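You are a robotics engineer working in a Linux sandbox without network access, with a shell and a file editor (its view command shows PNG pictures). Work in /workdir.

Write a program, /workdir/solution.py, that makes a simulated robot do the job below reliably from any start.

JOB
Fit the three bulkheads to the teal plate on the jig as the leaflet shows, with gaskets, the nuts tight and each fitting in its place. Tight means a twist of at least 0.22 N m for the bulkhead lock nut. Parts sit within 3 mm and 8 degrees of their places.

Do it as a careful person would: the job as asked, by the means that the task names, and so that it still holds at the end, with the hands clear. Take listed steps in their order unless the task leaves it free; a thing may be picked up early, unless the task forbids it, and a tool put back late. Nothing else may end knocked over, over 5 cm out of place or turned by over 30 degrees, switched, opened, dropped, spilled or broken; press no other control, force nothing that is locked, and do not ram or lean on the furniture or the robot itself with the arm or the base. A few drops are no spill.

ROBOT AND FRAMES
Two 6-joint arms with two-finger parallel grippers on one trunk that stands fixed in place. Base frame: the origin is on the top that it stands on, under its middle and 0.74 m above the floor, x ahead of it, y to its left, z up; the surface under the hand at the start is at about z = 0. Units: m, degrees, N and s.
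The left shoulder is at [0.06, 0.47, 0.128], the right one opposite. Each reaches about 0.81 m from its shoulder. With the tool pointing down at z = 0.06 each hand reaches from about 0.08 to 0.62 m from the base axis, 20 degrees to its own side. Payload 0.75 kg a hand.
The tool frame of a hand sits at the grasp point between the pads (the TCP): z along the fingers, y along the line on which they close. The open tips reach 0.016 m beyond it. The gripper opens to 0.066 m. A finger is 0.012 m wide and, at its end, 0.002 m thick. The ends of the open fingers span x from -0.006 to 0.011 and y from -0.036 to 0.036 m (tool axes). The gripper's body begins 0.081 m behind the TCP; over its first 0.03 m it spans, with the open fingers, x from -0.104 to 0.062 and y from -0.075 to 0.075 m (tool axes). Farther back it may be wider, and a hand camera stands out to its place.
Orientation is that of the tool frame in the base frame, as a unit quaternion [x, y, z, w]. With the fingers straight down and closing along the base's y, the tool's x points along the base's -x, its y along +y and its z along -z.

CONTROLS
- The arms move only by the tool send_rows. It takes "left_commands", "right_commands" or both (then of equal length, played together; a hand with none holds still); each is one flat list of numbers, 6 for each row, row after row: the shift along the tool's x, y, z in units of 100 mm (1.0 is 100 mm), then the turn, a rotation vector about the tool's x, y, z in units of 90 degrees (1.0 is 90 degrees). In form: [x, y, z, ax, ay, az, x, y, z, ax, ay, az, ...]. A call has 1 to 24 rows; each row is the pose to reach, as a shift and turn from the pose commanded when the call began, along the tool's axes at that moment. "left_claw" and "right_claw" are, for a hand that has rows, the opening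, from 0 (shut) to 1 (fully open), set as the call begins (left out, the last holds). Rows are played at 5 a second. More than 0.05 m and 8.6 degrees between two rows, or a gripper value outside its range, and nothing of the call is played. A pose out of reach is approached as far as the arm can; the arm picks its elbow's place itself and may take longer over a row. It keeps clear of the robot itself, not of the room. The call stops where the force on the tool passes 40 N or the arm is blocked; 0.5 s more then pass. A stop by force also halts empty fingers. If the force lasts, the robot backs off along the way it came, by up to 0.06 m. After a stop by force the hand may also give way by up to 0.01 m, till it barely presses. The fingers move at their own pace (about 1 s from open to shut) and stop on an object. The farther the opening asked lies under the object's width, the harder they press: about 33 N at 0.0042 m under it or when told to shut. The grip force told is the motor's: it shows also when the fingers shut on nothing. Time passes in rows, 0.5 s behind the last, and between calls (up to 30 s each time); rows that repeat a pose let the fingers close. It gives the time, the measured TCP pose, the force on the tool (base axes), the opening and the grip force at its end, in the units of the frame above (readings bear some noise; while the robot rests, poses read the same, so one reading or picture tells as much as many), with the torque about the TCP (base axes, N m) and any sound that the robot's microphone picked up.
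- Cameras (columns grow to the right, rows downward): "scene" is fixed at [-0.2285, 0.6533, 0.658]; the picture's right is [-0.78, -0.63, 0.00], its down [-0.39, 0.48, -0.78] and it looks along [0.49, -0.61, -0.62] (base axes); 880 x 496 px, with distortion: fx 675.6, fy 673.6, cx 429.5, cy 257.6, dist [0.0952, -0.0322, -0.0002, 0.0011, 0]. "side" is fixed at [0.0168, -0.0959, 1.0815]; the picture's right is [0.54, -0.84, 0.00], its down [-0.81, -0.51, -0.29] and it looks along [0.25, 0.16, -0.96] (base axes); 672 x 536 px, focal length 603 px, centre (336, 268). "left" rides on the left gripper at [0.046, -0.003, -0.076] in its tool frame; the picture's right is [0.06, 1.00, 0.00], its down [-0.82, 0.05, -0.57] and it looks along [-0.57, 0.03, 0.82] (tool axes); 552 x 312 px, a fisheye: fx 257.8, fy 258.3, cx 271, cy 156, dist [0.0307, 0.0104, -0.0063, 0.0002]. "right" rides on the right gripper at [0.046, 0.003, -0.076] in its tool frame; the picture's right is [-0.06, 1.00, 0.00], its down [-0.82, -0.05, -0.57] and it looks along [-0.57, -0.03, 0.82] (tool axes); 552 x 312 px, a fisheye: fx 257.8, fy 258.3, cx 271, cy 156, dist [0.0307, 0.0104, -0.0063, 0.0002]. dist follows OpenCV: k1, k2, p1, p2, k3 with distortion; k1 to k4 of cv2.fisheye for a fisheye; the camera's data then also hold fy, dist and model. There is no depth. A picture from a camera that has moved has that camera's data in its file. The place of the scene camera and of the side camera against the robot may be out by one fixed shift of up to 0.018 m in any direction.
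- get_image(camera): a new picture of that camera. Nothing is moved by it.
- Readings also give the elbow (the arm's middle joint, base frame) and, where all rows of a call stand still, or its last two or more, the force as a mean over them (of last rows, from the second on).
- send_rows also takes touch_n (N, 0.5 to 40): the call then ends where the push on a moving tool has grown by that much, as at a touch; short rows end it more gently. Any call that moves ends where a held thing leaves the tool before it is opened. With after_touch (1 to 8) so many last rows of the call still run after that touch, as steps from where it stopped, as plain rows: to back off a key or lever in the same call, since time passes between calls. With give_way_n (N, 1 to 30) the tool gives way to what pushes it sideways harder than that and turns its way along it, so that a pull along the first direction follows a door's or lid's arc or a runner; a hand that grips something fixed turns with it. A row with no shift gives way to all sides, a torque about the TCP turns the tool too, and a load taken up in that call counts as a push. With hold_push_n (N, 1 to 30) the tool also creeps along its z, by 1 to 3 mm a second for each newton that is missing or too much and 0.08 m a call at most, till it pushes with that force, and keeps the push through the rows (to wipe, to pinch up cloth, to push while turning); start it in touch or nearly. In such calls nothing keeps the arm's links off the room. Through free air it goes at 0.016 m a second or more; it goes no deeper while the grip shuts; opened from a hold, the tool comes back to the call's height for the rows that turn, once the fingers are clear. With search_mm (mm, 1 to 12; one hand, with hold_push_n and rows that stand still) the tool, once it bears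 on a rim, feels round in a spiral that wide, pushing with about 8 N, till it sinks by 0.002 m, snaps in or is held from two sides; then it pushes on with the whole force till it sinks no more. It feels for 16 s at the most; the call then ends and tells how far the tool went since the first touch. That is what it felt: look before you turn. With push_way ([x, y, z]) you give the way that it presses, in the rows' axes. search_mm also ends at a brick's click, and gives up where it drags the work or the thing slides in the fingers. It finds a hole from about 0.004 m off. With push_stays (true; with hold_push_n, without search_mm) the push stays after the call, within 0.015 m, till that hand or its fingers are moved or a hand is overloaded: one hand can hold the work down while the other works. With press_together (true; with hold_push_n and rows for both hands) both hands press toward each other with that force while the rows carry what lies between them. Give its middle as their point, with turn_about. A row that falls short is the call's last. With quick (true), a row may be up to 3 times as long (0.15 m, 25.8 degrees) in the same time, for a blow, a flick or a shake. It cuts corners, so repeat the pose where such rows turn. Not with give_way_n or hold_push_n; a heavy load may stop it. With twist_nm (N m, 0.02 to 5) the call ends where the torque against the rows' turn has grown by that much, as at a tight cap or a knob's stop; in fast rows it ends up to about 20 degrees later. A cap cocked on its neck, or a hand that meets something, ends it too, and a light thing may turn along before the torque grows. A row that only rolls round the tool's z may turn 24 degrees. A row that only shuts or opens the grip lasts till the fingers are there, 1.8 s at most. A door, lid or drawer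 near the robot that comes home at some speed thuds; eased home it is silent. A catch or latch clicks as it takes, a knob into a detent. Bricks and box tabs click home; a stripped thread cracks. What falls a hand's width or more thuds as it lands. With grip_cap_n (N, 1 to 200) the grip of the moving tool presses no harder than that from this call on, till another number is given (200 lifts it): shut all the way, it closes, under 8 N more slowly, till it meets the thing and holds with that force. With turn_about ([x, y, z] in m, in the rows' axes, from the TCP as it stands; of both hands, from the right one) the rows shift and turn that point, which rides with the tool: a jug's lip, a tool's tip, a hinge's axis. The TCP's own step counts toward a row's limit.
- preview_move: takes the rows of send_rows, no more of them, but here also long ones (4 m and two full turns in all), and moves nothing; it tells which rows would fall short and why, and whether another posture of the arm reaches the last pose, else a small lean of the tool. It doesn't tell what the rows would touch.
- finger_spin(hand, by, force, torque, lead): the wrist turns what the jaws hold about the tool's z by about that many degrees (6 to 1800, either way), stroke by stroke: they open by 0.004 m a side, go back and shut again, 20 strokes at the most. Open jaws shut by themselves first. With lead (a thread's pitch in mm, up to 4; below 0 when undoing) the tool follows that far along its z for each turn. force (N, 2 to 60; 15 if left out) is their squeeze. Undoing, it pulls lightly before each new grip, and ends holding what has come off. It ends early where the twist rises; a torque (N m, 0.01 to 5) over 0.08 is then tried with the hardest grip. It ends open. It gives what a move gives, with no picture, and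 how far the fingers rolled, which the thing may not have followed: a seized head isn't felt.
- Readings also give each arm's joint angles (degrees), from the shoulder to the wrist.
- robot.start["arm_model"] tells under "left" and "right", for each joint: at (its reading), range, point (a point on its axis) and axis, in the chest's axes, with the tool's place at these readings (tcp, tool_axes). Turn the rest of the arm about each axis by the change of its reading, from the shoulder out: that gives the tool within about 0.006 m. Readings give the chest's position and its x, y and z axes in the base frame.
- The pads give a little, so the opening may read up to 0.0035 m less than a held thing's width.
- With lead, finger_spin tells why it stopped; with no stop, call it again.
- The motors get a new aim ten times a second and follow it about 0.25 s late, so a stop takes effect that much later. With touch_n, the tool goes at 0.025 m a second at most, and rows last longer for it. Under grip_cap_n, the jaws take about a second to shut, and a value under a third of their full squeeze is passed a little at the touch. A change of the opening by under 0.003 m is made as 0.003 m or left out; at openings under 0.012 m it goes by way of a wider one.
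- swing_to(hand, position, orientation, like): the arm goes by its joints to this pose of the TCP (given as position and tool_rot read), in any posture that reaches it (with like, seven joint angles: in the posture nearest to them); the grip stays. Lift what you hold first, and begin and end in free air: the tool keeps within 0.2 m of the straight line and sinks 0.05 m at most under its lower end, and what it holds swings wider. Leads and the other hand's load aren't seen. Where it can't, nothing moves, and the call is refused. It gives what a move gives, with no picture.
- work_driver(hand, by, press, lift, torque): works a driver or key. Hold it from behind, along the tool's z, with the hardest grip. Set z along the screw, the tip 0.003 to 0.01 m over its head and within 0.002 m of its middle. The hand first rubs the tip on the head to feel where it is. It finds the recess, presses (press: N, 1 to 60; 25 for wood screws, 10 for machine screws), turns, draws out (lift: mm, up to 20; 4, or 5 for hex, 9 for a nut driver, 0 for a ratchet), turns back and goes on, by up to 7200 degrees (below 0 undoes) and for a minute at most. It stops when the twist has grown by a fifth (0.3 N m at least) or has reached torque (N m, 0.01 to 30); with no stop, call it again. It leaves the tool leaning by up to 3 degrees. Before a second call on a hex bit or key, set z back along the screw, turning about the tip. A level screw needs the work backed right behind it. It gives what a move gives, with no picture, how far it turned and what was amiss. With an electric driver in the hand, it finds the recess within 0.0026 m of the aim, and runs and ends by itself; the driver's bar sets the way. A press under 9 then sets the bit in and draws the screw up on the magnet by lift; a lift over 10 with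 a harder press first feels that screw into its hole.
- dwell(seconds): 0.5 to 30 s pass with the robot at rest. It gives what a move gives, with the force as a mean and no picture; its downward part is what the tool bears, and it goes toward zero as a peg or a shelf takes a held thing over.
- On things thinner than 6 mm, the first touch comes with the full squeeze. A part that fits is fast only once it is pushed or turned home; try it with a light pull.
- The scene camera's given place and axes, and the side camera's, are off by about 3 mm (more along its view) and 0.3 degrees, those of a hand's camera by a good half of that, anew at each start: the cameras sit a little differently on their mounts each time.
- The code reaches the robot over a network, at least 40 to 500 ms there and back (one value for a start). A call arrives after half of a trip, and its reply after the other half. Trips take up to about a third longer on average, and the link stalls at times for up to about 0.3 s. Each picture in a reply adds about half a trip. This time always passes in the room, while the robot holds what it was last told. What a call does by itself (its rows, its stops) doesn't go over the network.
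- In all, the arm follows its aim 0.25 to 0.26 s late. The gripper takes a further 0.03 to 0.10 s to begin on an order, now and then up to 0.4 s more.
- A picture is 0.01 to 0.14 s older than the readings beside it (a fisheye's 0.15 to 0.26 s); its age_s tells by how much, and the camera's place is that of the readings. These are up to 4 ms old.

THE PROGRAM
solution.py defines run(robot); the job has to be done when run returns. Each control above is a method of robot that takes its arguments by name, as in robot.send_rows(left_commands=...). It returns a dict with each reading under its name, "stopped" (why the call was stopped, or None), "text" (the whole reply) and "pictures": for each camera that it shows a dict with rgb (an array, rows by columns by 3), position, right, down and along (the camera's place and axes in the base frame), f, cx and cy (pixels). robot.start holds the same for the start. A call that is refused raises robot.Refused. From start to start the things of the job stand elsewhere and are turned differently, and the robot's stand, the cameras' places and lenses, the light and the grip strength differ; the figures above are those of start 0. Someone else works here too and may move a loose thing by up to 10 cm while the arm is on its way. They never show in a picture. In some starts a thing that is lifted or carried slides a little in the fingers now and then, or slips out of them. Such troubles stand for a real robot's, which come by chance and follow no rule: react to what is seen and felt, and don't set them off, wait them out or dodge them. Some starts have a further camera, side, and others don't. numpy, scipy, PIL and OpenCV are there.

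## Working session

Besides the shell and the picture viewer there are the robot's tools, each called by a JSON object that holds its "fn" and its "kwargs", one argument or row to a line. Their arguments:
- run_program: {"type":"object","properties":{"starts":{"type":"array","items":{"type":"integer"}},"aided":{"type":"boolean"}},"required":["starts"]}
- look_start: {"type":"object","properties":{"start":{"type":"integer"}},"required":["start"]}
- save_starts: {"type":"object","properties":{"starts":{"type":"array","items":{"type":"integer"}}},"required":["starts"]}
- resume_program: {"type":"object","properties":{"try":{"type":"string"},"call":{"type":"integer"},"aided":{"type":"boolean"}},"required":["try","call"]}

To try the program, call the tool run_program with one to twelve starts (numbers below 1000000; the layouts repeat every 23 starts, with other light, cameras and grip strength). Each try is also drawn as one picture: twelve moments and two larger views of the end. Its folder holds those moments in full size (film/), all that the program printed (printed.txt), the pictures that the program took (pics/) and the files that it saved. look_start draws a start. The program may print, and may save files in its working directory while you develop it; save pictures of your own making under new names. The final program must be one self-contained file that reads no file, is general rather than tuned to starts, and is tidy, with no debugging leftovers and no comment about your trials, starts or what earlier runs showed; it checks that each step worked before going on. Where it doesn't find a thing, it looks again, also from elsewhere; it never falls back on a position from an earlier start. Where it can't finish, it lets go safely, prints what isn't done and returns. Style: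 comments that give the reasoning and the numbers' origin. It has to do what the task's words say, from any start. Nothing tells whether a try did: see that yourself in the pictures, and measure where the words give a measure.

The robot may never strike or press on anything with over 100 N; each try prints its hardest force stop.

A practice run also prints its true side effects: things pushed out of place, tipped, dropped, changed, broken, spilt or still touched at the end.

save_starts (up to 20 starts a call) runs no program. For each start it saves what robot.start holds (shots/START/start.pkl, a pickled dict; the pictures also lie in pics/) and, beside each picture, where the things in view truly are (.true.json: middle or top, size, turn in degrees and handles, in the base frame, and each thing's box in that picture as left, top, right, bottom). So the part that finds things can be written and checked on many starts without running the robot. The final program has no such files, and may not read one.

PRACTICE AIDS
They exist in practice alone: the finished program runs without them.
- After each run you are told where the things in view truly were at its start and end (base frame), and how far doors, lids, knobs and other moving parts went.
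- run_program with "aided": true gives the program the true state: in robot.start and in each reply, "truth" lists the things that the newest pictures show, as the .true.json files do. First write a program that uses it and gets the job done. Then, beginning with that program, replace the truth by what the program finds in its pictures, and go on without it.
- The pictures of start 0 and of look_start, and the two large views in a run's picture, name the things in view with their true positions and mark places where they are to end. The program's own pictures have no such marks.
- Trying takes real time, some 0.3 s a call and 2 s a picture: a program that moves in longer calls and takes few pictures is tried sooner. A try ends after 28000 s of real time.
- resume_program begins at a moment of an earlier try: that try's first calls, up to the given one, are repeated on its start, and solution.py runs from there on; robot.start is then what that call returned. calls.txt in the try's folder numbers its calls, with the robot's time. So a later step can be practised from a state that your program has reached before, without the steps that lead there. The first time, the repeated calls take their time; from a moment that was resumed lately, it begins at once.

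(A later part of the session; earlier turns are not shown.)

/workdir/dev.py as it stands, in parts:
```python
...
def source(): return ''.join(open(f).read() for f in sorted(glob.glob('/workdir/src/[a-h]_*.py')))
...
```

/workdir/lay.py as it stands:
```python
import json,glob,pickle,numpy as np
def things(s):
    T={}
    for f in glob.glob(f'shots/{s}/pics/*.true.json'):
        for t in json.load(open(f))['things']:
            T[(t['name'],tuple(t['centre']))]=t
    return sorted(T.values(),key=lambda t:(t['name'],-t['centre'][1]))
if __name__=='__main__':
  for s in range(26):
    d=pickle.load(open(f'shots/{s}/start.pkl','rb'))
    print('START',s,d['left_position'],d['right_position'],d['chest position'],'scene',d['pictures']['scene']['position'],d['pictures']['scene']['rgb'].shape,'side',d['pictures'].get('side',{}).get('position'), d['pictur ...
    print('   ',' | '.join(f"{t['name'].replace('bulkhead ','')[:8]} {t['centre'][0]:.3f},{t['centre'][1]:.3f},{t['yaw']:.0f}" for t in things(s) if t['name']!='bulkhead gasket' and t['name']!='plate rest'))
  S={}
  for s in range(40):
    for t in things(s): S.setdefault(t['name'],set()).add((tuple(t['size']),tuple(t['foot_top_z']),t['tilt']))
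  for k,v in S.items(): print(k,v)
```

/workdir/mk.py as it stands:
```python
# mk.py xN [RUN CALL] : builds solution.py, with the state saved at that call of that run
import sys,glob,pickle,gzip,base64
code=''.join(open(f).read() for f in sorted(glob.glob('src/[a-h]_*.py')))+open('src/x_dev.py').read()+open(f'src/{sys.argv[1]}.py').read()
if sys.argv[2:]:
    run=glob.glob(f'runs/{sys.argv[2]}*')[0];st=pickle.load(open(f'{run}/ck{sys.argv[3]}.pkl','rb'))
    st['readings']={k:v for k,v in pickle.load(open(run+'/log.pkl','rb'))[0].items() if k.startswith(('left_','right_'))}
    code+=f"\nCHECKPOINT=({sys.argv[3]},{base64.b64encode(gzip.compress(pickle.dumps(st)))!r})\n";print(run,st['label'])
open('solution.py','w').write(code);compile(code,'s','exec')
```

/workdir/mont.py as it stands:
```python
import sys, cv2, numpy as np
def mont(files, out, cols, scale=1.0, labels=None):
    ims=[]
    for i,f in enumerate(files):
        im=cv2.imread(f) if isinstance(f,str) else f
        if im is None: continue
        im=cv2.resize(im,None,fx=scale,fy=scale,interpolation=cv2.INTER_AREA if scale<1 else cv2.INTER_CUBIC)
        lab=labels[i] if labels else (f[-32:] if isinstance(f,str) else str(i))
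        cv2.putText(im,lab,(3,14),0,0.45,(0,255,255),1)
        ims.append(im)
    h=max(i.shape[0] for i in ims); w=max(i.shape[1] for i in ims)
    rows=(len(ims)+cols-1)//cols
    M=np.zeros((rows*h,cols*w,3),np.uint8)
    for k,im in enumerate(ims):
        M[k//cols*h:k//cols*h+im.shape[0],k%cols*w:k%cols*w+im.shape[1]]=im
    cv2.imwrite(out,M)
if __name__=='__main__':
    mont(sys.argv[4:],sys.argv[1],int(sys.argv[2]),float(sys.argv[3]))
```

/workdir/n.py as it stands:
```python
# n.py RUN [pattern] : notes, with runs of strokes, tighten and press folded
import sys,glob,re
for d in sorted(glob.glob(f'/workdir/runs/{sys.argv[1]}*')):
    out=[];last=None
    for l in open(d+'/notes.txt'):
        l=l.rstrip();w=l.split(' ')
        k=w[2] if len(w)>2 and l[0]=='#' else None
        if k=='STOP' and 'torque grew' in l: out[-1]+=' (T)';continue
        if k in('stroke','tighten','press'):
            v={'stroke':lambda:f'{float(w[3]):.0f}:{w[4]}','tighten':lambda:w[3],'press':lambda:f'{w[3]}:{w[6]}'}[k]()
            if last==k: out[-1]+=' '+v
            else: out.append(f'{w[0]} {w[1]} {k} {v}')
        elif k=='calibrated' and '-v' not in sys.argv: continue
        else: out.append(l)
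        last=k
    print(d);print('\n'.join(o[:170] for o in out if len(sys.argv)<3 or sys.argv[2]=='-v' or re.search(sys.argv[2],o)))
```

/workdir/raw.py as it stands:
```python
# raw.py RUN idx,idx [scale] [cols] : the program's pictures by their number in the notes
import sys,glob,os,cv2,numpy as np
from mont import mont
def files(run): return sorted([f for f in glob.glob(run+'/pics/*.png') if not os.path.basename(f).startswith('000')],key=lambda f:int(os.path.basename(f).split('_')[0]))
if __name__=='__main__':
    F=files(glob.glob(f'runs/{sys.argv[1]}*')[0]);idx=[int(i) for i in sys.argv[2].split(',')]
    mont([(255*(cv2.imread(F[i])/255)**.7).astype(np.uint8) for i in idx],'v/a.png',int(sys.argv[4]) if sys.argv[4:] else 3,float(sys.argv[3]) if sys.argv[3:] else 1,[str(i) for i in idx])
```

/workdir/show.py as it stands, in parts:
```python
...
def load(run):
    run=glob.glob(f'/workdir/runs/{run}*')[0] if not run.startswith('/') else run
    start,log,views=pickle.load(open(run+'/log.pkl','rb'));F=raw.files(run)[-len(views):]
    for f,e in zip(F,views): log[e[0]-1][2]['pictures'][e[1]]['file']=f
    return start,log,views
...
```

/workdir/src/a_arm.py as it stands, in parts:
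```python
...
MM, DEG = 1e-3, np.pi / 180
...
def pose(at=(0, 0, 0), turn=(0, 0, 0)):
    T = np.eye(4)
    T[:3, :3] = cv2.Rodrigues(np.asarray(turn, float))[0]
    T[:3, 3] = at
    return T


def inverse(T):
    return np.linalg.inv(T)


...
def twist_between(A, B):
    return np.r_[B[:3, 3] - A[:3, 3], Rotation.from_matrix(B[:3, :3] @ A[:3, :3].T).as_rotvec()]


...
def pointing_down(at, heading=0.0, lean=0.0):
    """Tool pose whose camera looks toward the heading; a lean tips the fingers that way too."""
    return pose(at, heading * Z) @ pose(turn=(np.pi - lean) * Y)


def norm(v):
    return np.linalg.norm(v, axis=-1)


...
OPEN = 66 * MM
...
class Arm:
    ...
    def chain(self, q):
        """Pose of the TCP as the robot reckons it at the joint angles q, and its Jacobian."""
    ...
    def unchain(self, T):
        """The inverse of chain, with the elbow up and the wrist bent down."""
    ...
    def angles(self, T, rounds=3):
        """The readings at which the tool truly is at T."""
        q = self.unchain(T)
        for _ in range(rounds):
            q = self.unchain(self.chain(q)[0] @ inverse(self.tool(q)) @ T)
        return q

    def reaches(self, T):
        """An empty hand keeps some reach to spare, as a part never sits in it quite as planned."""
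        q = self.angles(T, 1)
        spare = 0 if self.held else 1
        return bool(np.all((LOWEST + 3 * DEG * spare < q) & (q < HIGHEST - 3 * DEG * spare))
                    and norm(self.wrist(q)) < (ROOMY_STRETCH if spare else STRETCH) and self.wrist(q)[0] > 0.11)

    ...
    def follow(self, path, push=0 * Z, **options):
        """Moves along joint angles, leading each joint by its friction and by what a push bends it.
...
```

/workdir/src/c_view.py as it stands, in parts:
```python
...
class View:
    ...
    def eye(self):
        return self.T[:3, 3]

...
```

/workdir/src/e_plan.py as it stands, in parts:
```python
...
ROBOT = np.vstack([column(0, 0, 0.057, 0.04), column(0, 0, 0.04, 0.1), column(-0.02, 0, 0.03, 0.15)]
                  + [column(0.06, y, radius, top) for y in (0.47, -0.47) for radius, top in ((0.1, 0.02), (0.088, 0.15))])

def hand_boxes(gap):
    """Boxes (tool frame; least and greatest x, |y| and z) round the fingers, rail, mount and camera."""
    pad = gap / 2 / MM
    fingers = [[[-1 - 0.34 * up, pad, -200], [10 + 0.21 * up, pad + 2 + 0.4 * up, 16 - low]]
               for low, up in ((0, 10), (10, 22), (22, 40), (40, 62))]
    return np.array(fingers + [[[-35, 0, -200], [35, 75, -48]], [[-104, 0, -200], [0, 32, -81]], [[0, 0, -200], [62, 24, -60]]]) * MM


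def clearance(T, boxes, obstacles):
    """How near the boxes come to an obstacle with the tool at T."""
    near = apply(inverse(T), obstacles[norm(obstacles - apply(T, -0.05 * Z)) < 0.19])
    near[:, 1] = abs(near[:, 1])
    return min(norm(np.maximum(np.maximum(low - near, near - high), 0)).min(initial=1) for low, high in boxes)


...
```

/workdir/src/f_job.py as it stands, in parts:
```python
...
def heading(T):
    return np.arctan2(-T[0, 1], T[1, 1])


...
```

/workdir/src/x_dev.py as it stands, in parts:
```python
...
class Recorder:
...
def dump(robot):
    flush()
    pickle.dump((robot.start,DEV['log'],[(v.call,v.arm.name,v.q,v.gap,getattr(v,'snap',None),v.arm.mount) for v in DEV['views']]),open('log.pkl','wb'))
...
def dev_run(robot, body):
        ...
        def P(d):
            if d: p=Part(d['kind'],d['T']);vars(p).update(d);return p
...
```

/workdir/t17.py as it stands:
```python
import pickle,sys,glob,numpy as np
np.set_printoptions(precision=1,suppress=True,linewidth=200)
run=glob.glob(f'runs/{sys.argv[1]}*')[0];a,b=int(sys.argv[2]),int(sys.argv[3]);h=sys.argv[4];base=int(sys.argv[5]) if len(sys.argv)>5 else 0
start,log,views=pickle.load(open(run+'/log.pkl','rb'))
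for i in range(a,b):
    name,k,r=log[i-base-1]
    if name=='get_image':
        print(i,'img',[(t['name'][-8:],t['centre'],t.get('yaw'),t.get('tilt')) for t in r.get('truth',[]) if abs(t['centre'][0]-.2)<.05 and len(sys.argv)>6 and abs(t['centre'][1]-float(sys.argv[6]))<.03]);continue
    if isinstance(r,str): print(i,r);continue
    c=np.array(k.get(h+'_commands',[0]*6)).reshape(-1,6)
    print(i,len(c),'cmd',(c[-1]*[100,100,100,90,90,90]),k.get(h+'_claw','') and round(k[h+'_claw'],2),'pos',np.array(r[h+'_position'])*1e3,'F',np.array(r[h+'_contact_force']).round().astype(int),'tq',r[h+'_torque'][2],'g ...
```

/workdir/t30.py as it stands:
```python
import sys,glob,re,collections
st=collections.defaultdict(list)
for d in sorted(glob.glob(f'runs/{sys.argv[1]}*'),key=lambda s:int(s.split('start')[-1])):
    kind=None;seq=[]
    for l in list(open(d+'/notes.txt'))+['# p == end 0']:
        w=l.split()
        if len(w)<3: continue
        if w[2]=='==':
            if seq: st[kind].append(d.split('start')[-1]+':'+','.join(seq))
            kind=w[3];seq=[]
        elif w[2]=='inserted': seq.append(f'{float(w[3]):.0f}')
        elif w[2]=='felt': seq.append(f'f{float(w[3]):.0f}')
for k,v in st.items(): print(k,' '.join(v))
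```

```bash
cd /workdir && python t30.py 031 && for s in 18 20 21; do python n.py 031_start$s | tail -22 | cut -c1-140; done
```

```text
bulkhead 1:0 1:-0 1:1 8:-2 8:0 8:4,f-0 12:-1 12:-1 12:-2 14:-0 14:-0 14:0 15:4,f2 15:0 15:0 16:1 16:-0 16:-0 17:-0 17:0 17:-0 18:-0 18:-1 18:-0 19:0 19:0 19:-0 20:-0 20:1 20:0 21:-0 21:-0 22:-0 22:0 22:7,f5,6,f4,-0
plate 1:24,f23,22,f19 12:-1 14:-0 15:20,f-0 16:13,f-1 17:-0 18:20,f0 19:19,f10 20:-0
nut 12:2,f-4 12:-1 12:2 14:3,f-2 14:3,f-3 14:-1 15:-0 15:-1 15:-0 16:-1 16:-0 16:-1 17:5,f-2 17:3,f-2 17:4,f-0 18:-1 18:-0 19:3,f-2 19:3,f-2 19:4,f-2 20:-1 20:3,f-2
barb 14:-0 15:0 16:0 17:17,f-1 19:1
pipe 14:18,f-2 15:0 16:-0 17:0 19:0
valve 14:-1 15:-0 16:0 17:-0 19:-0,-1
#564 p81 at seat [8.8 9.2 9.3 3.4 2.0 0.0]
#564 p81 placed nut 0.88 [0.3 -0.1 0.7 -1.0 -1.3 -0.0]
#564 p81 TRUE nut [0.208, -0.05, 0.045] tilt 0 yaw 23.0
#564 p81 == nut 2
#564 p81 take nut right False 0.78 [0.199 -0.455 0.000] h-120/l30 [0.315 0.030 0.000] h150/l30
#569 p82 closely ('nut', np.float64(0.85)) [-1.3 0.0 0.0]
#571 p83 closely ('nut', np.float64(0.79)) [0.031 0.108 0.045]
#574 p83 TROUBLE the right arm was stopped
#574 p83 take nut right False 0.67 [0.198 -0.455 0.000] h120/l30 [0.315 0.030 0.000] h150/l30
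#580 p84 closely ('nut', np.float64(0.87)) [0.3 3.0 0.0]
#581 p84 TROUBLE the right arm was stopped
#581 p84 TROUBLE found no nut that can be taken
#626 p102 seen [] 4
#626 p102 take nut right False 0.76 [0.199 -0.453 0.000] h120/l30 [0.315 0.030 0.000] h150/l30
#630 p103 closely ('nut', np.float64(0.92)) [-1.0 2.0 0.0]
#631 p103 TROUBLE the right arm was stopped
#631 p103 take nut right False 0.67 [0.198 -0.451 0.000] h-120/l30 [0.315 0.030 0.000] h150/l30
#637 p104 closely ('nut', np.float64(0.89)) [-0.7 -4.1 0.0]
#639 p105 closely ('nut', np.float64(0.8)) [-0.092 0.084 0.027]
#641 p105 TROUBLE the right arm was stopped
#641 p105 TROUBLE found no nut that can be taken
#641 p105 FAILED found no nut that can be taken
#528 p79 == nut 2
#528 p79 take nut right False 0.42 [0.179 -0.537 0.000] h105/l30 [0.075 0.090 0.000] h165/l30
#532 p80 closely ('nut', np.float64(0.79)) [-0.9 6.5 0.0]
#534 p81 closely ('nut', np.float64(0.74)) [-0.8 0.4 0.0]
#536 p81 TROUBLE the right arm was stopped
#536 p81 TROUBLE found no nut that can be taken
#579 p99 seen [] 4
#579 p99 take nut right False 0.57 [0.180 -0.533 0.000] h-150/l30 [0.390 -0.015 0.000] h0/l30
#582 p100 closely ('nut', np.float64(0.78)) [-2.2 1.0 0.0]
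#584 p101 closely ('nut', np.float64(0.73)) [-0.336 0.232 0.028]
#588 p101 TROUBLE the right arm was stopped
#588 p101 TROUBLE found no nut that can be taken
#633 p119 seen [] 4
#633 p119 take nut right False 0.68 [0.181 -0.534 0.000] h-150/l30 [0.390 -0.015 0.000] h0/l30
#637 p120 closely ('nut', np.float64(0.78)) [-2.9 1.1 0.0]
#639 p121 closely ('nut', np.float64(0.72)) [0.058 0.259 0.038]
#640 p121 TROUBLE the right arm was stopped
#640 p121 take nut right False 0.42 [0.178 -0.532 0.000] h105/l30 [0.390 -0.015 0.000] h15/l30
#646 p122 closely ('nut', np.float64(0.78)) [0.6 1.1 -0.0]
#648 p123 closely ('nut', np.float64(0.72)) [-0.357 0.116 0.009]
#652 p123 TROUBLE the right arm was stopped
#652 p123 FAILED the right arm was stopped
#163 p47 press 0:2.8
#164 p47 inserted -0.22
#169 p48 at seat [9.0 9.8 9.7 9.5 0.6 0.0]
#169 p48 placed bulkhead 0.90 [0.1 0.0 1.2 -3.5 -0.1 0.5]
#169 p48 TRUE bulkhead [0.208, 0.234, 0.034] tilt 0 yaw -30.0
#169 p48 == bulkhead 2
#169 p48 TROUBLE found no bulkhead that can be taken
#210 p66 seen [] 11
#210 p66 take bulkhead left True 0.75 [0.060 0.335 -0.000] h29/l30 [0.206 0.062 0.018] h-60/l30
#215 p67 closely ('bulkhead', np.float64(0.78)) [1.4 2.3 -0.0]
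#216 p67 TROUBLE the left arm was stopped
#216 p67 take bulkhead left True 0.74 [0.061 0.337 -0.000] h164/l30 [0.206 0.062 0.018] h-45/l30
#221 p67 TROUBLE the left arm was stopped
#221 p67 TROUBLE found no bulkhead that can be taken
#264 p85 seen ['bulkhead'] 10
#307 p103 seen ['plate'] 10
#307 p103 TROUBLE found no bulkhead that can be taken
#352 p121 seen [] 11
#352 p121 take bulkhead left True 0.77 [0.060 0.335 -0.000] h163/l30 [0.206 0.063 0.018] h-45/l30
#357 p122 closely ('bulkhead', np.float64(0.92)) [-4.0 1.9 -0.0]
#358 p122 TROUBLE the left arm was stopped
#358 p122 FAILED the left arm was stopped
```

```bash
cd /workdir && sed -i 's/((0.1, 0.02), (0.088, 0.15))/((0.1, 0.02), (0.06, 0.15))/' src/e_plan.py && cat > src/x16.py <<'E'
def body(job):
    arm=job.arms[0];res=[];rng=np.random.default_rng(0);boxes=hand_boxes(OPEN)
    arm.follow([arm.angles(pointing_down([.14,.24,.2],-70*DEG))])
    while len(res)<700:
        base=len(res)<480;a=rng.uniform(-110,-60)*DEG if base else rng.uniform(-10,110)*DEG
        r=rng.uniform(.115,.19) if base else rng.uniform(.08,.14);c=np.array([.06,.47,0])*base;d=np.array([np.cos(a),np.sin(a),0])
        T=pointing_down(c+r*d+rng.choice([.022,.028,.028,.045,.066,.088])*Z,rng.uniform(-np.pi,np.pi),rng.choice([0,0,15,15,30,30,45])*DEG)
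        H=pose(.04*d+.1*Z)@T
        if not(arm.reaches(T) and arm.reaches(H)) or clearance(T,boxes,ROBOT)<(0.0005 if base else .002) or (not base and clearance(T,boxes,ROBOT)>.02): continue
        qs=list(np.linspace(arm.aim,arm.unchain(H),4)[1:])+[arm.unchain(T)]
        st=np.array([twist_between(np.eye(4),inverse(arm.chain(arm.aim)[0])@arm.chain(q)[0]) for q in qs])/np.repeat([.1,90*DEG],3)
        try: rr=job.robot.robot.preview_move(left_commands=st.ravel().tolist())
        except job.robot.Refused as e: res.append((T,base,'REFUSED '+str(e)));continue
        res.append((T,base,' | '.join(l for l in rr['text'].split('\n') if not l.startswith(('left_','right_','chest','t:')))))
    pickle.dump(res,open('res.pkl','wb'))
    import collections;print(collections.Counter(t[:75] for T,b,t in res).most_common(8))
def run(robot): dev_run(robot,body)
E
python mk.py x16
```

```text
(no output)
```

{"fn": "run_program", "kwargs": {
  "starts": [21]
}}

```text
start 21: the program ran to its end; ended at 297 s after 701 calls; force stops 0; side effects: none; picture: runs/032_start21/film.png
truly, at the start (base frame, m): bulkhead plate middle [0.274, 0.466, 0.024], turned -87.0 degrees; small bulkhead middle [0.052, 0.099, 0.016], turned 79.0 degrees; bulkhead gasket middle [0.306, 0.246, 0.019], turned -88.0 degrees; small bulkhead middle [0.365, 0.327, 0.016], turned 0.0 degrees; bulkhead gasket middle [0.308, 0.176, 0.019], turned -88.0 degrees; small bulkhead middle [0.06, 0.337, 0.016], turned 179.0 degrees; bulkhead gasket middle [0.31, 0.106, 0.019], turned -88.0 degrees; drain valve middle [0.303, 0.024, 0.044], turned -68.0 degrees; overflow pipe middle [0.342, -0.078, 0.048], turned 81.0 degrees; return barb middle [0.173, -0.299, 0.037], turned -50.0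 degrees; bulkhead lock nut middle [0.408, -0.241, 0.008], turned -4.0 degrees; bulkhead lock nut middle [0.408, 0.069, 0.008], turned -109.0 degrees; bulkhead lock nut middle [0.115, -0.136, 0.008], turned 151.0 degrees; fitting board middle [0.275, -0.13, 0.014], turned -90.0 degrees; gasket board middle [0.308, 0.176, 0.009], turned -88.0 degrees; plate rest middle [0.274, 0.466, 0.01], turned -87.0 degrees
truly, at the end (base frame, m): bulkhead plate middle [0.274, 0.466, 0.024], turned -87.0 degrees; small bulkhead middle [0.052, 0.099, 0.016], turned 79.0 degrees; bulkhead gasket middle [0.306, 0.246, 0.019], turned -88.0 degrees; small bulkhead middle [0.365, 0.327, 0.016], turned 0.0 degrees; bulkhead gasket middle [0.308, 0.176, 0.019], turned -88.0 degrees; small bulkhead middle [0.06, 0.337, 0.016], turned 179.0 degrees; bulkhead gasket middle [0.31, 0.106, 0.019], turned -88.0 degrees; drain valve middle [0.303, 0.024, 0.044], turned -68.0 degrees; overflow pipe middle [0.342, -0.078, 0.048], turned 81.0 degrees; return barb middle [0.173, -0.299, 0.037], turned -50.0 degrees; bulkhead lock nut middle [0.408, -0.241, 0.008], turned -4.0 degrees; bulkhead lock nut middle [0.408, 0.069, 0.008], turned -109.0 degrees; bulkhead lock nut middle [0.115, -0.136, 0.008], turned 151.0 degrees; fitting board middle [0.275, -0.13, 0.014], turned -90.0 degrees; gasket board middle [0.308, 0.176, 0.009], turned -88.0 degrees; plate rest middle [0.274, 0.466, 0.01], turned -87.0 degrees
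[('every row is in reach', 485), ("left hand would fall short: row 4 (row 4: the arm would meet the robot's bo", 208), ('left hand would fall short: row 3, 4 (row 3: joint 6 at its end (1 is at th', 4), ('left hand would fall short: row 3, 4 (row 3: the arm would meet the other a', 2), ('left hand would fall short: row 3 (row 3: the arm would meet the other arm;', 1)]
```

```bash
cd /workdir && awk '/== gasket 2/,0' runs/031_start22/notes.txt | grep -vE "calibrated|press|line up|closely" | cut -c1-125 | head -30; echo; awk '/== gasket 1/,0' runs/031_start1/notes.txt | grep -vE "calibrated|press|closely" | cut -c1-125 | head -50
```

```text
#347 p62 == gasket 2
#347 p62 take gasket left True 1.90 [0.302 0.044 0.017] h-89/l0 [0.207 -0.039 0.026] h-136/l0
#359 p64 gripped gasket 6.70 33.20 [-0.4 -0.7 -0.2]
#361 p65 hold 0.52 0.87 [0.3 0.1 0.8 0.2 -0.5 -0.0]
#389 p70 offset [-0.6 -1.0 -0.0]
#411 p70 pushed 0 False 6.18
#415 p71 at seat [0.0 2.6 2.6 0.0 0.0 0.0]
#415 p71 placed gasket 0.26 [-5.9 -0.8 13.4 -10.2 -2.5 0.7]
#418 p72 at seat [0.0 3.4 4.2 4.6 6.5 0.0]
#418 p72 placed gasket 0.65 [-2.9 1.5 21.6 -8.5 -19.7 -0.1]
#445 p73 pushed 90 False 19.75
#464 p73 pushed 0 False 7.64
#483 p73 pushed 45 False 9.12
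#506 p73 pushed 135 False 19.77
#510 p74 at seat [0.0 4.7 5.3 6.3 6.8 0.0]
#510 p74 placed gasket 0.68 [-2.6 0.9 21.1 -12.2 -17.2 0.0]
#514 p75 at seat [0.0 0.0 0.0 0.0 1.7 0.0]
#514 p75 placed gasket 0.00 [0.4 -0.7 0.6 0.1 0.0 0.0]
#514 p75 LOST gasket [0.207 -0.039 0.028]
#519 p77 seen ['gasket'] 7
#525 p80 seen ['gasket'] 7
#570 p98 seen [] 8
#570 p98 TROUBLE found no gasket that can be taken
#613 p116 seen ['gasket'] 7
#656 p134 seen [] 8
#656 p134 TROUBLE found no gasket that can be taken
#699 p152 seen ['gasket'] 7
#742 p170 seen ['gasket'] 7
#782 p188 seen ['gasket', 'plate'] 6
#782 p188 TROUBLE found no gasket that can be taken

#250 p78 == gasket 1
#250 p78 take gasket left True 1.95 [0.264 0.009 0.017] h-93/l0 [0.163 0.001 0.026] h-105/l0
#262 p80 gripped gasket 6.50 29.70 [0.3 0.4 -0.3]
#264 p81 hold 0.22 0.89 [0.7 -0.2 0.6 -0.0 -0.8 -0.0]
#266 p81 STOP send_rows stopped in row 7 (left hand): the held thing left the tool; the commanded pose is now the measured on
#266 p81 LOST gasket [0.163 0.005 0.078]
#271 p83 seen [] 9
#290 p84 pushed 90 True 1.17
#293 p85 at seat [0.0 0.0 0.0 0.0 0.0 0.0]
#293 p85 placed gasket 0.00 [0.3 0.8 1.1 0.1 0.2 -0.0]
#295 p86 at seat [3.8 3.6 4.0 5.1 5.2 0.0]
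#295 p86 placed gasket 0.38 [0.5 -0.1 -0.6 0.4 -0.6 -0.0]
#295 p86 TRUE gasket [0.158, 0.007, 0.045] tilt 56 yaw -63.0
#295 p86 == gasket 2
#295 p86 take gasket right True 1.99 [0.260 -0.060 0.017] h87/l0 [0.164 -0.084 0.026] h75/l0
#307 p88 gripped gasket 6.70 29.70 [-0.4 0.8 0.1]
#309 p89 hold 0.59 0.86 [0.2 -0.3 -0.2 0.1 -0.2 0.0]
#312 p90 line up 0.46 0.77 [0.8 6.5 -20.0 0.1 -0.1 0.0]
#315 p91 line up 0.52 0.77 [-0.6 -1.0 0.6 -0.3 0.0 -0.2]
#322 p92 line up 0.49 0.77 [-0.2 0.1 0.8 -0.2 -0.0 0.0]
#322 p92 offset [0.1 1.2 -0.0]
#336 p92 pushed 0 True 0.21
#339 p93 at seat [7.1 3.9 4.3 0.0 0.0 0.0]
#339 p93 placed gasket 0.71 [-0.2 -0.7 1.1 0.6 0.4 0.0]
#339 p93 TRUE gasket [0.157, -0.086, 0.028] tilt 0 yaw -106.0
#339 p93 == plate 1
#339 p93 take plate left True 1.97 [0.197 0.334 0.020] h-94/l0 [0.163 0.001 0.030] h-90/l0
#348 p95 gripped plate 57.30 30.10 [0.5 0.3 -0.2]
#350 p96 hold 0.80 0.86 [-0.5 -0.1 0.3 -0.2 -0.1 0.1]
#356 p98 line up 0 0.87 [0.7 -0.4 -19.1 -0.4 0.0 0.1]
#360 p99 line up 0.50 0.87 [0.3 0.4 -0.8 0.1 0.0 0.1]
#360 p99 offset [-0.6 1.1 -0.0]
#362 p99 inserted 23.63
#363 p99 felt 23.19 [7.9 3.9] None
#369 p101 SLID 0.30 0.86 [0.1 -0.1 -0.5 0.5 1.8 -0.1]
#369 p101 line up 0 0.86 [0.2 -0.0 -19.9 -2.0 -0.5 -0.0]
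#373 p102 line up 0.57 0.86 [-0.1 -0.0 -0.1 -0.4 0.3 -0.1]
#373 p102 offset [0.3 -1.2 -0.0]
#375 p102 inserted 21.80
#376 p102 STOP send_rows stopped in row 2 (left hand): it sank and bears again, or is held from two sides; the commanded pose
#376 p102 felt 19.35 [1.4 -2.0] stopped in row 2 (left hand): it sank and bears again, or is held from two sides; the command
#376 p102 TROUBLE found no place for the plate
#376 p102 TROUBLE found no place for the plate
#376 p102 TROUBLE found no place for the plate
#376 p102 TROUBLE found no place for the plate
#376 p102 TROUBLE found no place for the plate
#376 p102 TROUBLE found no place for the plate
#376 p102 FAILED found no place for the plate
```

```bash
cd /workdir && for d in runs/031_start*; do echo -n "${d##*start}: "; grep -E " pushed | == gasket" $d/notes.txt | awk '{if($3=="==") printf "| "; else printf "%s:%.0f ",$4,$6}' | cut -c1-150; echo; done | grep -v '^$'; awk '/== gasket/,0' runs/031_start8/notes.txt | grep -vE "calibrated|press|closely|line up|seen" | cut -c1-110 | head -24; echo; awk '/== nut 2/,0' runs/031_start12/notes.txt | grep -vE "calibrated|press|line up" | cut -c1-125 | head -14
```

```text
1: | 0:0 | 90:1 | 0:0 
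12: | 0:-1 | 0:-1 | 0:3 90:-1 
14: | 0:0 | 0:-1 | 0:19 90:21 0:-1 
15: | 0:-1 | 0:-0 | 0:-0 
16: | 0:-1 | 0:-0 | 0:0 
17: | 0:-1 | 0:-1 | 0:5 90:1 
18: | 0:0 | 0:-0 | 0:0 
19: | 0:-1 | 0:-0 | 0:-0 
20: | 0:4 90:-1 | 0:-0 | 0:0 
21: 
22: | 0:-1 | 0:-1 | 0:6 90:20 0:8 45:9 135:20 
8: | 0:-1 | 0:20 90:-5 90:8 0:9 45:9 135:10 90:1 0:10 90:18 0:6 45:-0 | 
#168 p43 == gasket 0
#168 p43 take gasket left True 1.99 [0.306 0.062 0.017] h-80/l0 [0.208 0.087 0.026] h-74/l0
#179 p45 gripped gasket 6.70 33.20 [0.0 0.6 -0.2]
#181 p46 hold 0.28 0.93 [0.6 0.2 0.5 -0.1 -0.3 -0.0]
#191 p49 offset [0.1 1.2 0.0]
#213 p49 pushed 0 True -0.69
#216 p50 at seat [6.4 4.0 3.5 0.0 0.0 0.0]
#216 p50 placed gasket 0.64 [-0.8 0.2 1.9 -1.1 0.4 -0.0]
#216 p50 TRUE gasket [0.207, 0.085, 0.028] tilt 0 yaw -71.0
#216 p50 == gasket 1
#216 p50 take gasket right True 1.91 [0.318 -0.007 0.017] h100/l0 [0.208 0.002 0.026] h106/l0
#227 p52 gripped gasket 6.70 32.90 [0.4 -0.5 0.2]
#229 p53 hold 0.16 0.92 [1.0 -0.1 0.5 -0.1 -0.4 0.0]
#236 p55 offset [-1.1 0.4 -0.0]
#261 p55 pushed 0 False 20.36
#264 p56 at seat [0.0 0.0 0.0 0.0 0.0 0.0]
#264 p56 placed gasket 0.00 [-0.7 -0.1 0.2 -0.0 -0.0 -0.0]
#266 p57 at seat [0.0 4.8 2.6 2.3 2.4 0.0]
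#266 p57 placed gasket 0.48 [4.2 1.6 7.2 -8.3 -1.7 1.6]
#284 p58 pushed 90 True -4.82
#288 p59 at seat [0.0 0.0 0.0 0.0 0.0 0.0]
#288 p59 placed gasket 0.00 [-0.2 0.3 1.2 -0.3 0.0 0.0]
#290 p60 at seat [0.0 0.0 0.0 0.0 0.0 0.0]
#290 p60 placed gasket 0.00 [-0.0 0.3 -0.8 0.0 -0.1 -0.0]

#560 p89 == nut 2
#560 p89 take nut right True 2.00 [0.151 -0.611 -0.000] h-60/l0 [0.208 -0.239 0.038] h60/l0
#565 p90 closely ('nut', np.float64(0.96)) [0.7 0.9 -0.0]
#567 p91 closely ('nut', np.float64(0.93)) [-0.072 0.240 -0.098]
#570 p91 gripped nut 39.60 22.10 [-0.4 0.5 0.4]
#572 p92 hold 0.47 0.95 [0.1 -0.0 0.7 0.0 -0.9 0.0]
#582 p94 offset [-0.8 -0.9 -0.0]
#586 p94 inserted 1.58
#591 p94 stroke 169.50 0.11 0.00 [-0.1 -1.3]
#596 p95 at seat [0.0 0.0 0.0 0.0 0.0 0.0]
#596 p95 placed nut 0.00 [-0.2 0.0 -0.5 -0.0 0.0 -0.0]
#600 p96 at seat [0.0 0.0 0.0 0.0 0.0 0.0]
#600 p96 placed nut 0.00 [0.0 0.0 0.0 0.0 0.0 0.0]
#600 p96 LOST nut [0.208 -0.239 0.046]
```

```bash
cd /workdir && cat > t36.py <<'E'
from dev import *
from scipy.optimize import minimize
exec(source())
res=[(T,b,'row 4' in t and 'body' in t) for T,b,t in pickle.load(open('runs/032_start21/res.pkl','rb')) if 'every row' in t or 'short: row 4 (' in t]
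boxes=hand_boxes(OPEN)
tr=[(round(clearance(T,boxes,ROBOT)*1e3),bad) for T,b,bad in res if not b]
print('trunk n',len(tr),'bad clearances',sorted(c for c,bad in tr if bad))
B=[(T,bad) for T,b,bad in res if b];Ts=np.array([T for T,_ in B]);y=np.array([b for _,b in B]);print(len(B),y.sum())
def dist(p,Ts=Ts):
    x,h,z,top=p[:4]*MM
    pts=np.array([[x,s*h,z] for s in np.linspace(-1,1,7)]);P=np.einsum('nij,kj->nki',Ts[:,:3,:3],pts)+Ts[:,None,:3,3]
    return np.sqrt(((P[...,:2]-[.06,.47])**2).sum(2)+np.maximum(P[...,2]-top,0)**2).min(1)/MM
def loss(p): 
    m=(dist(p)-p[4])*np.where(y,-1,1);return np.log1p(np.exp(-m/1.5)).sum()
for p0 in ([0,40,-60,80,133],[0,40,-100,60,133],[0,50,-40,120,120]):
    r=minimize(loss,np.array(p0,float),method='Nelder-Mead',options=dict(maxiter=4000));d=dist(r.x)
    print(r.x,r.fun,'worst bad',np.sort(d[y])[-6:],'least good',np.sort(d[~y])[:6])
E
python t36.py
```

```text
trunk n 215 bad clearances [2, 16, 19]
478 205
[  0.91  23.07 -42.98  40.65 151.38] 111.69872840195163 worst bad [155.79 156.4  157.28 157.29 160.33 161.26] least good [145.54 146.   146.17 146.32 146.35 146.6 ]
[  0.91  23.07 -42.98  40.65 151.38] 111.69872840195595 worst bad [155.79 156.4  157.28 157.29 160.33 161.26] least good [145.54 146.   146.17 146.32 146.35 146.6 ]
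[  0.91  23.07 -42.98  40.65 151.38] 111.69872840193281 worst bad [155.79 156.4  157.28 157.29 160.33 161.26] least good [145.54 146.   146.17 146.32 146.35 146.6 ]
```

```bash
cd /workdir && cat >> t36.py <<'E'
print()
rel=np.array([(heading(T)-np.arctan2(.47-T[1,3],.06-T[0,3]))/DEG for T in Ts]);rel=abs((rel+180)%360-180);lean=np.round(np.arccos(-Ts[:,2,2])/DEG);r=np.hypot(Ts[:,0,3]-.06,Ts[:,1,3]-.47)/MM;z=Ts[:,2,3]/MM
for zs in ((20,30),(40,50),(60,90)):
  for L in (0,15,30,45):
    o=[]
    for a in range(0,180,30):
        m=(lean==L)&(rel>=a)&(rel<a+30)&(z>zs[0])&(z<zs[1]);o.append(f"{r[m&y].max(initial=0):3.0f}/{r[m&~y].min(initial=999):3.0f}")
    print(zs,L,'  '.join(o))
def dist2(p):
    # box on the hand against a vertical segment
    a,b,c,z0,top=p[:5]*MM;Q=np.array([[.06,.47,zz] for zz in np.linspace(-.05,top,14)])
    P=np.einsum('nji,nkj->nki',Ts[:,:3,:3],Q[None]-Ts[:,None,:3,3]);P[...,1]=abs(P[...,1])
    return norm(np.maximum(np.maximum(np.array([a,0,-.2])-P,P-np.array([b,c,z0])),0)).min(1)/MM
def loss2(p): m=(dist2(p)-p[5])*np.where(y,-1,1);return np.log1p(np.exp(-m/1.5)).sum()
for p0 in ([-30,30,70,-48,70,100],[-10,10,50,0,40,125],[-30,30,70,-80,120,100]):
    q=minimize(loss2,np.array(p0,float),method='Nelder-Mead',options=dict(maxiter=5000));q=minimize(loss2,q.x,method='Nelder-Mead');d=dist2(q.x)
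    print(q.x,round(q.fun),'worst bad',np.sort(d[y])[-5:],'least good',np.sort(d[~y])[:5])
E
python t36.py | tail -15
```

```text
(20, 30) 0   0/176  164/159  162/165  169/171  145/171  142/146
(20, 30) 15   0/180  158/157  156/173  171/166  178/172  170/183
(20, 30) 30   0/999  139/150  159/178  181/177  183/999  189/999
(20, 30) 45   0/999  147/179  144/999  166/180  180/999    0/999
(40, 50) 0   0/182  166/153  149/175  161/161  155/157  126/169
(40, 50) 15   0/999    0/181  155/160  162/171  158/166    0/165
(40, 50) 30   0/999    0/156  147/161  173/172  188/183    0/189
(40, 50) 45   0/999    0/163  122/167  172/190  185/999    0/999
(60, 90) 0   0/136  144/126  140/153  159/150  144/141  132/138
(60, 90) 15   0/160  147/135  140/146  156/157    0/148    0/159
(60, 90) 30   0/999  137/145  143/142  168/166    0/161    0/999
(60, 90) 45   0/999  141/144  139/147  160/160    0/999    0/999
[ -8.54  12.97  36.97 -31.32  42.28 132.24] 97 worst bad [137.21 137.3  137.36 137.94 141.42] least good [126.1  126.91 127.02 127.11 127.79]
[ -8.54  12.97  36.97 -31.32  42.28 132.24] 97 worst bad [137.21 137.3  137.36 137.94 141.42] least good [126.1  126.91 127.02 127.11 127.79]
[ -8.54  12.97  36.97 -31.32  42.28 132.24] 97 worst bad [137.21 137.3  137.36 137.94 141.42] least good [126.1  126.91 127.02 127.11 127.79]
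```

```bash
cd /workdir && python show.py 031_start12 93,94,95,96 1 2 - r && python t17.py 031_start12 584 594 right | cut -c1-200; awk '/== nut 1/,/== nut 2/' runs/031_start12/notes.txt | grep -vE "calibrated|press|line up" | cut -c1-100 | tail -5; awk '/== nut 2/,0' runs/031_start12/notes.txt | grep -vE "calibrated|press|line up" | cut -c1-100 | sed -n '15,30p'
```

```text
584 3 cmd [-0.  -0.2  3.8  0.  -0.   0. ]  pos [ 206.9 -234.4   70.8] F [2 1 1] tq 0.02 gap 39.6 
585 3 cmd [-0.  -0.2  3.6  0.  -0.   0. ]  pos [ 206.8 -233.    68.9] F [-2 -2  1] tq -0.04 gap 39.3 
586 3 cmd [-1.3  0.5 -3.1 -0.1 -0.6 -0. ]  pos [ 206.7 -233.4   69. ] F [ 0 -1 -3] tq -0.02 gap 39.3 
587 9 cmd [ -0.   -0.   -0.   -0.   -0.  -81.4] 0.76 pos [ 206.4 -233.2   69.2] F [ 1  3 -2] tq -0.01 gap 50.4 
588 4 cmd [ 0.8  3.3  1.9 -1.3  0.3  0.2]  pos [ 205.3 -235.6   66.6] F [1 3 0] tq 0.0 gap 50.4 
589 6 cmd [ 0.1  0.1  0.1  2.1  0.2 -0.1]  pos [ 205.3 -235.    67.3] F [ 2  4 -1] tq 0.01 gap 50.4 
590 3 cmd [-0.   0.  -0.3 -0.   0.1 -0. ]  pos [ 205.3 -236.6   67.4] F [ 1  0 -1] tq 0.01 gap 50.4 
591 14 cmd [  0.   0.   0.   0.   0. 170.] 0.0 pos [ 205.5 -236.1   67.8] F [2 4 0] tq 0.11 gap 0.0 
592 3 cmd [-0. -0.  0. -0.  0.  0.] 0.94 pos [ 205.2 -235.8   67.9] F [ 0  1 -2] tq -0.01 gap 62.1 
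593 5 cmd [  1.5   0.6 -21.1  -0.1   0.1  -0.4]  pos [ 204.  -235.2   89. ] F [-4 -6 -3] tq -0.02 gap 62.1 
#554 p88 tighten 0.37 39.60
#560 p89 at seat [4.5 9.2 9.2 2.6 1.8 0.0]
#560 p89 placed nut 0.92 [0.7 -0.4 1.5 -2.2 -2.8 -0.1]
#560 p89 TRUE nut [0.208, -0.15, 0.045] tilt 0 yaw -66.0
#560 p89 == nut 2
#606 p98 seen [] 4
#606 p98 take nut right True 1.77 [0.142 -0.303 0.000] h75/l0 [0.208 -0.238 0.038] h60/l0
#609 p99 closely
#609 p99 LOST nut [0.142 -0.303 0.008]
#615 p101 seen [] 4
#615 p101 take nut right True 1.82 [0.143 -0.303 0.000] h75/l0 [0.208 -0.238 0.038] h60/l0
#618 p102 closely
#618 p102 LOST nut [0.143 -0.303 0.008]
#625 p104 seen [] 4
#625 p104 take nut right True 1.88 [0.142 -0.303 0.000] h75/l0 [0.208 -0.238 0.038] h60/l0
#628 p105 closely
#628 p105 LOST nut [0.142 -0.303 0.008]
#634 p107 seen ['nut'] 3
#641 p110 seen [] 4
#641 p110 take nut right True 1.76 [0.140 -0.303 0.000] h75/l0 [0.208 -0.238 0.038] h60/l0
#644 p111 closely
```

View /workdir/v/a.png

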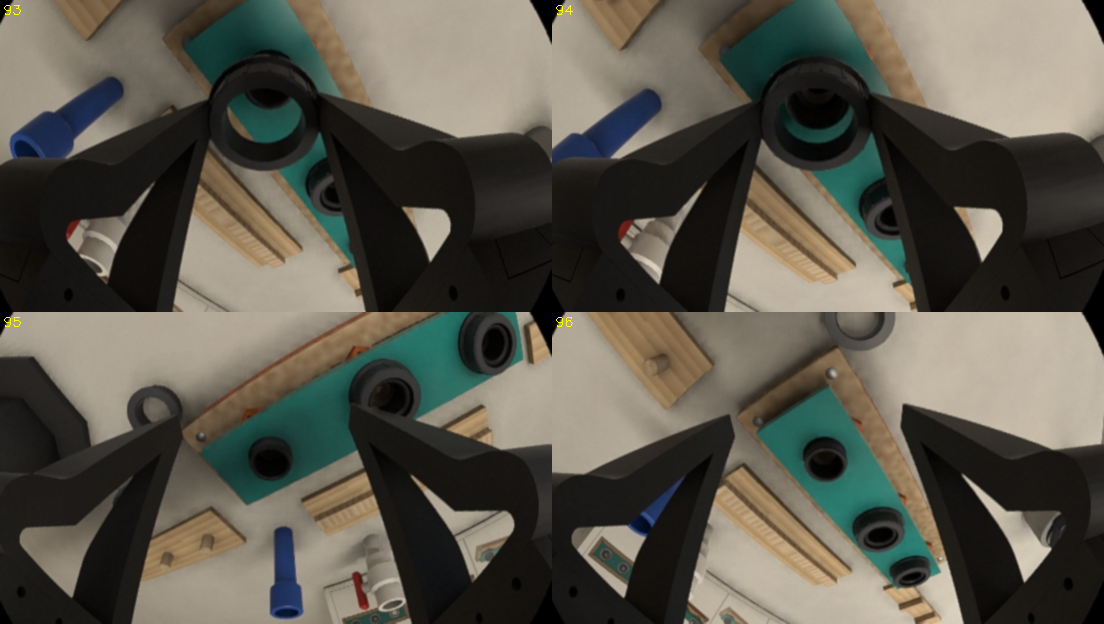

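```bash
cd /workdir && cat > t37.py <<'E'
import sys,glob,re,collections
out=collections.defaultdict(list)
for d in sorted(glob.glob(f'runs/{sys.argv[1]}*')):
    off=None
    for l in open(d+'/notes.txt'):
        w=l.replace('[',' ').replace(']',' ').split()
        if len(w)<3: continue
        if w[2]=='==': kind=w[3]
        if w[2]=='offset': off=float(w[3]),float(w[4])
        if w[2]=='pushed' and off: out[kind].append((off,float(w[5])>2.5));off=None
        if w[2]=='inserted' and off: out[kind].append((off,float(w[3])>dict(nut=1,bulkhead=2).get(kind,4)));off=None
for k,v in out.items():
    print(k,'MISS',sorted(o for o,b in v if b),'\n   ok',' '.join(f'{o[0]},{o[1]}' for o in sorted(o for o,b in v if not b)))
E
python t37.py 031; grep -c "left the tool" runs/028*/notes.txt runs/031*/notes.txt | grep -v ':0'; grep -h -A1 "left the tool" runs/028*/notes.txt runs/031*/notes.txt | grep LOST; grep -h SLID runs/031*/notes.txt | wc -l
```

```text
bulkhead MISS [(-0.2, -1.2), (0.1, 1.2), (0.8, 0.9), (0.8, 0.9)] 
   ok -1.2,-0.3 -1.2,-0.3 -1.2,0.3 -1.0,-0.6 -0.9,-0.8 -0.8,0.9 -0.7,-1.0 -0.7,-1.0 -0.5,-1.1 -0.2,-1.2 -0.2,-1.2 -0.2,-1.2 -0.2,-1.2 -0.2,1.2 0.1,-1.2 0.1,-1.2 0.1,-1.2 0.1,-1.2 0.1,-1.2 0.1,-1.2 0.1,1.2 0.1,1.2 0.1,1.2 0.3,1.2 0.4,1.1 0.4,1.1 0.4,1.1 0.6,-1.0 0.6,1.1 0.6,1.1 0.8,0.9 1.0,0.6 1.1,-0.4
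gasket MISS [(-1.2, 0.3), (-1.1, 0.4), (-0.7, -1.0), (-0.6, -1.0), (-0.2, 1.2), (0.1, 1.2), (0.4, 1.1), (0.4, 1.1)] 
   ok -1.1,-0.5 -0.8,0.9 -0.8,0.9 -0.8,0.9 -0.8,0.9 -0.8,0.9 -0.8,0.9 -0.7,-1.0 0.1,1.2 0.1,1.2 0.1,1.2 0.1,1.2 0.1,1.2 0.1,1.2 0.1,1.2 0.1,1.2 0.1,1.2 0.1,1.2 0.4,1.1 0.4,1.1 0.4,1.1 0.5,-1.1 0.8,-0.9 1.1,-0.4 1.1,-0.4
plate MISS [(-0.6, 1.1), (-0.5, 1.1), (-0.5, 1.1), (0.3, -1.2), (0.6, -1.1), (0.6, -1.1)] 
   ok -0.6,1.1 -0.6,1.1 -0.5,1.1 0.5,-1.1
nut MISS [(-0.8, -0.9), (-0.5, -1.1), (-0.5, -1.1), (-0.5, -1.1), (-0.2, -1.2), (-0.0, 1.2), (0.1, -1.2), (0.9, -0.8), (0.9, -0.8), (0.9, -0.8), (1.0, 0.7)] 
   ok -0.8,-0.9 -0.8,-0.9 -0.5,-1.1 -0.0,1.2 -0.0,1.2 -0.0,1.2 0.6,-1.0 1.0,0.7 1.0,0.7 1.0,0.7 1.1,0.4
barb MISS [(-0.6, -1.0)] 
   ok 0.5,-1.1 0.6,-1.1 0.8,-0.9 0.8,-0.9
pipe MISS [(-0.4, -1.1)] 
   ok -0.4,-1.1 -0.1,-1.2 0.9,0.8 0.9,0.8
valve MISS [] 
   ok -1.2,-0.3 -1.0,-0.6 -0.8,-0.9 -0.3,-1.2 0.8,0.9 1.1,0.4
runs/028_start11/notes.txt:1
runs/031_start1/notes.txt:1
runs/031_start18/notes.txt:1
runs/031_start8/notes.txt:1
#863 p145 LOST valve [0.091 -0.044 0.155]
#266 p81 LOST gasket [0.163 0.005 0.078]
#270 p56 LOST plate [0.267 0.283 0.055]
#710 p211 LOST gasket [0.205 0.004 0.051]
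20
```

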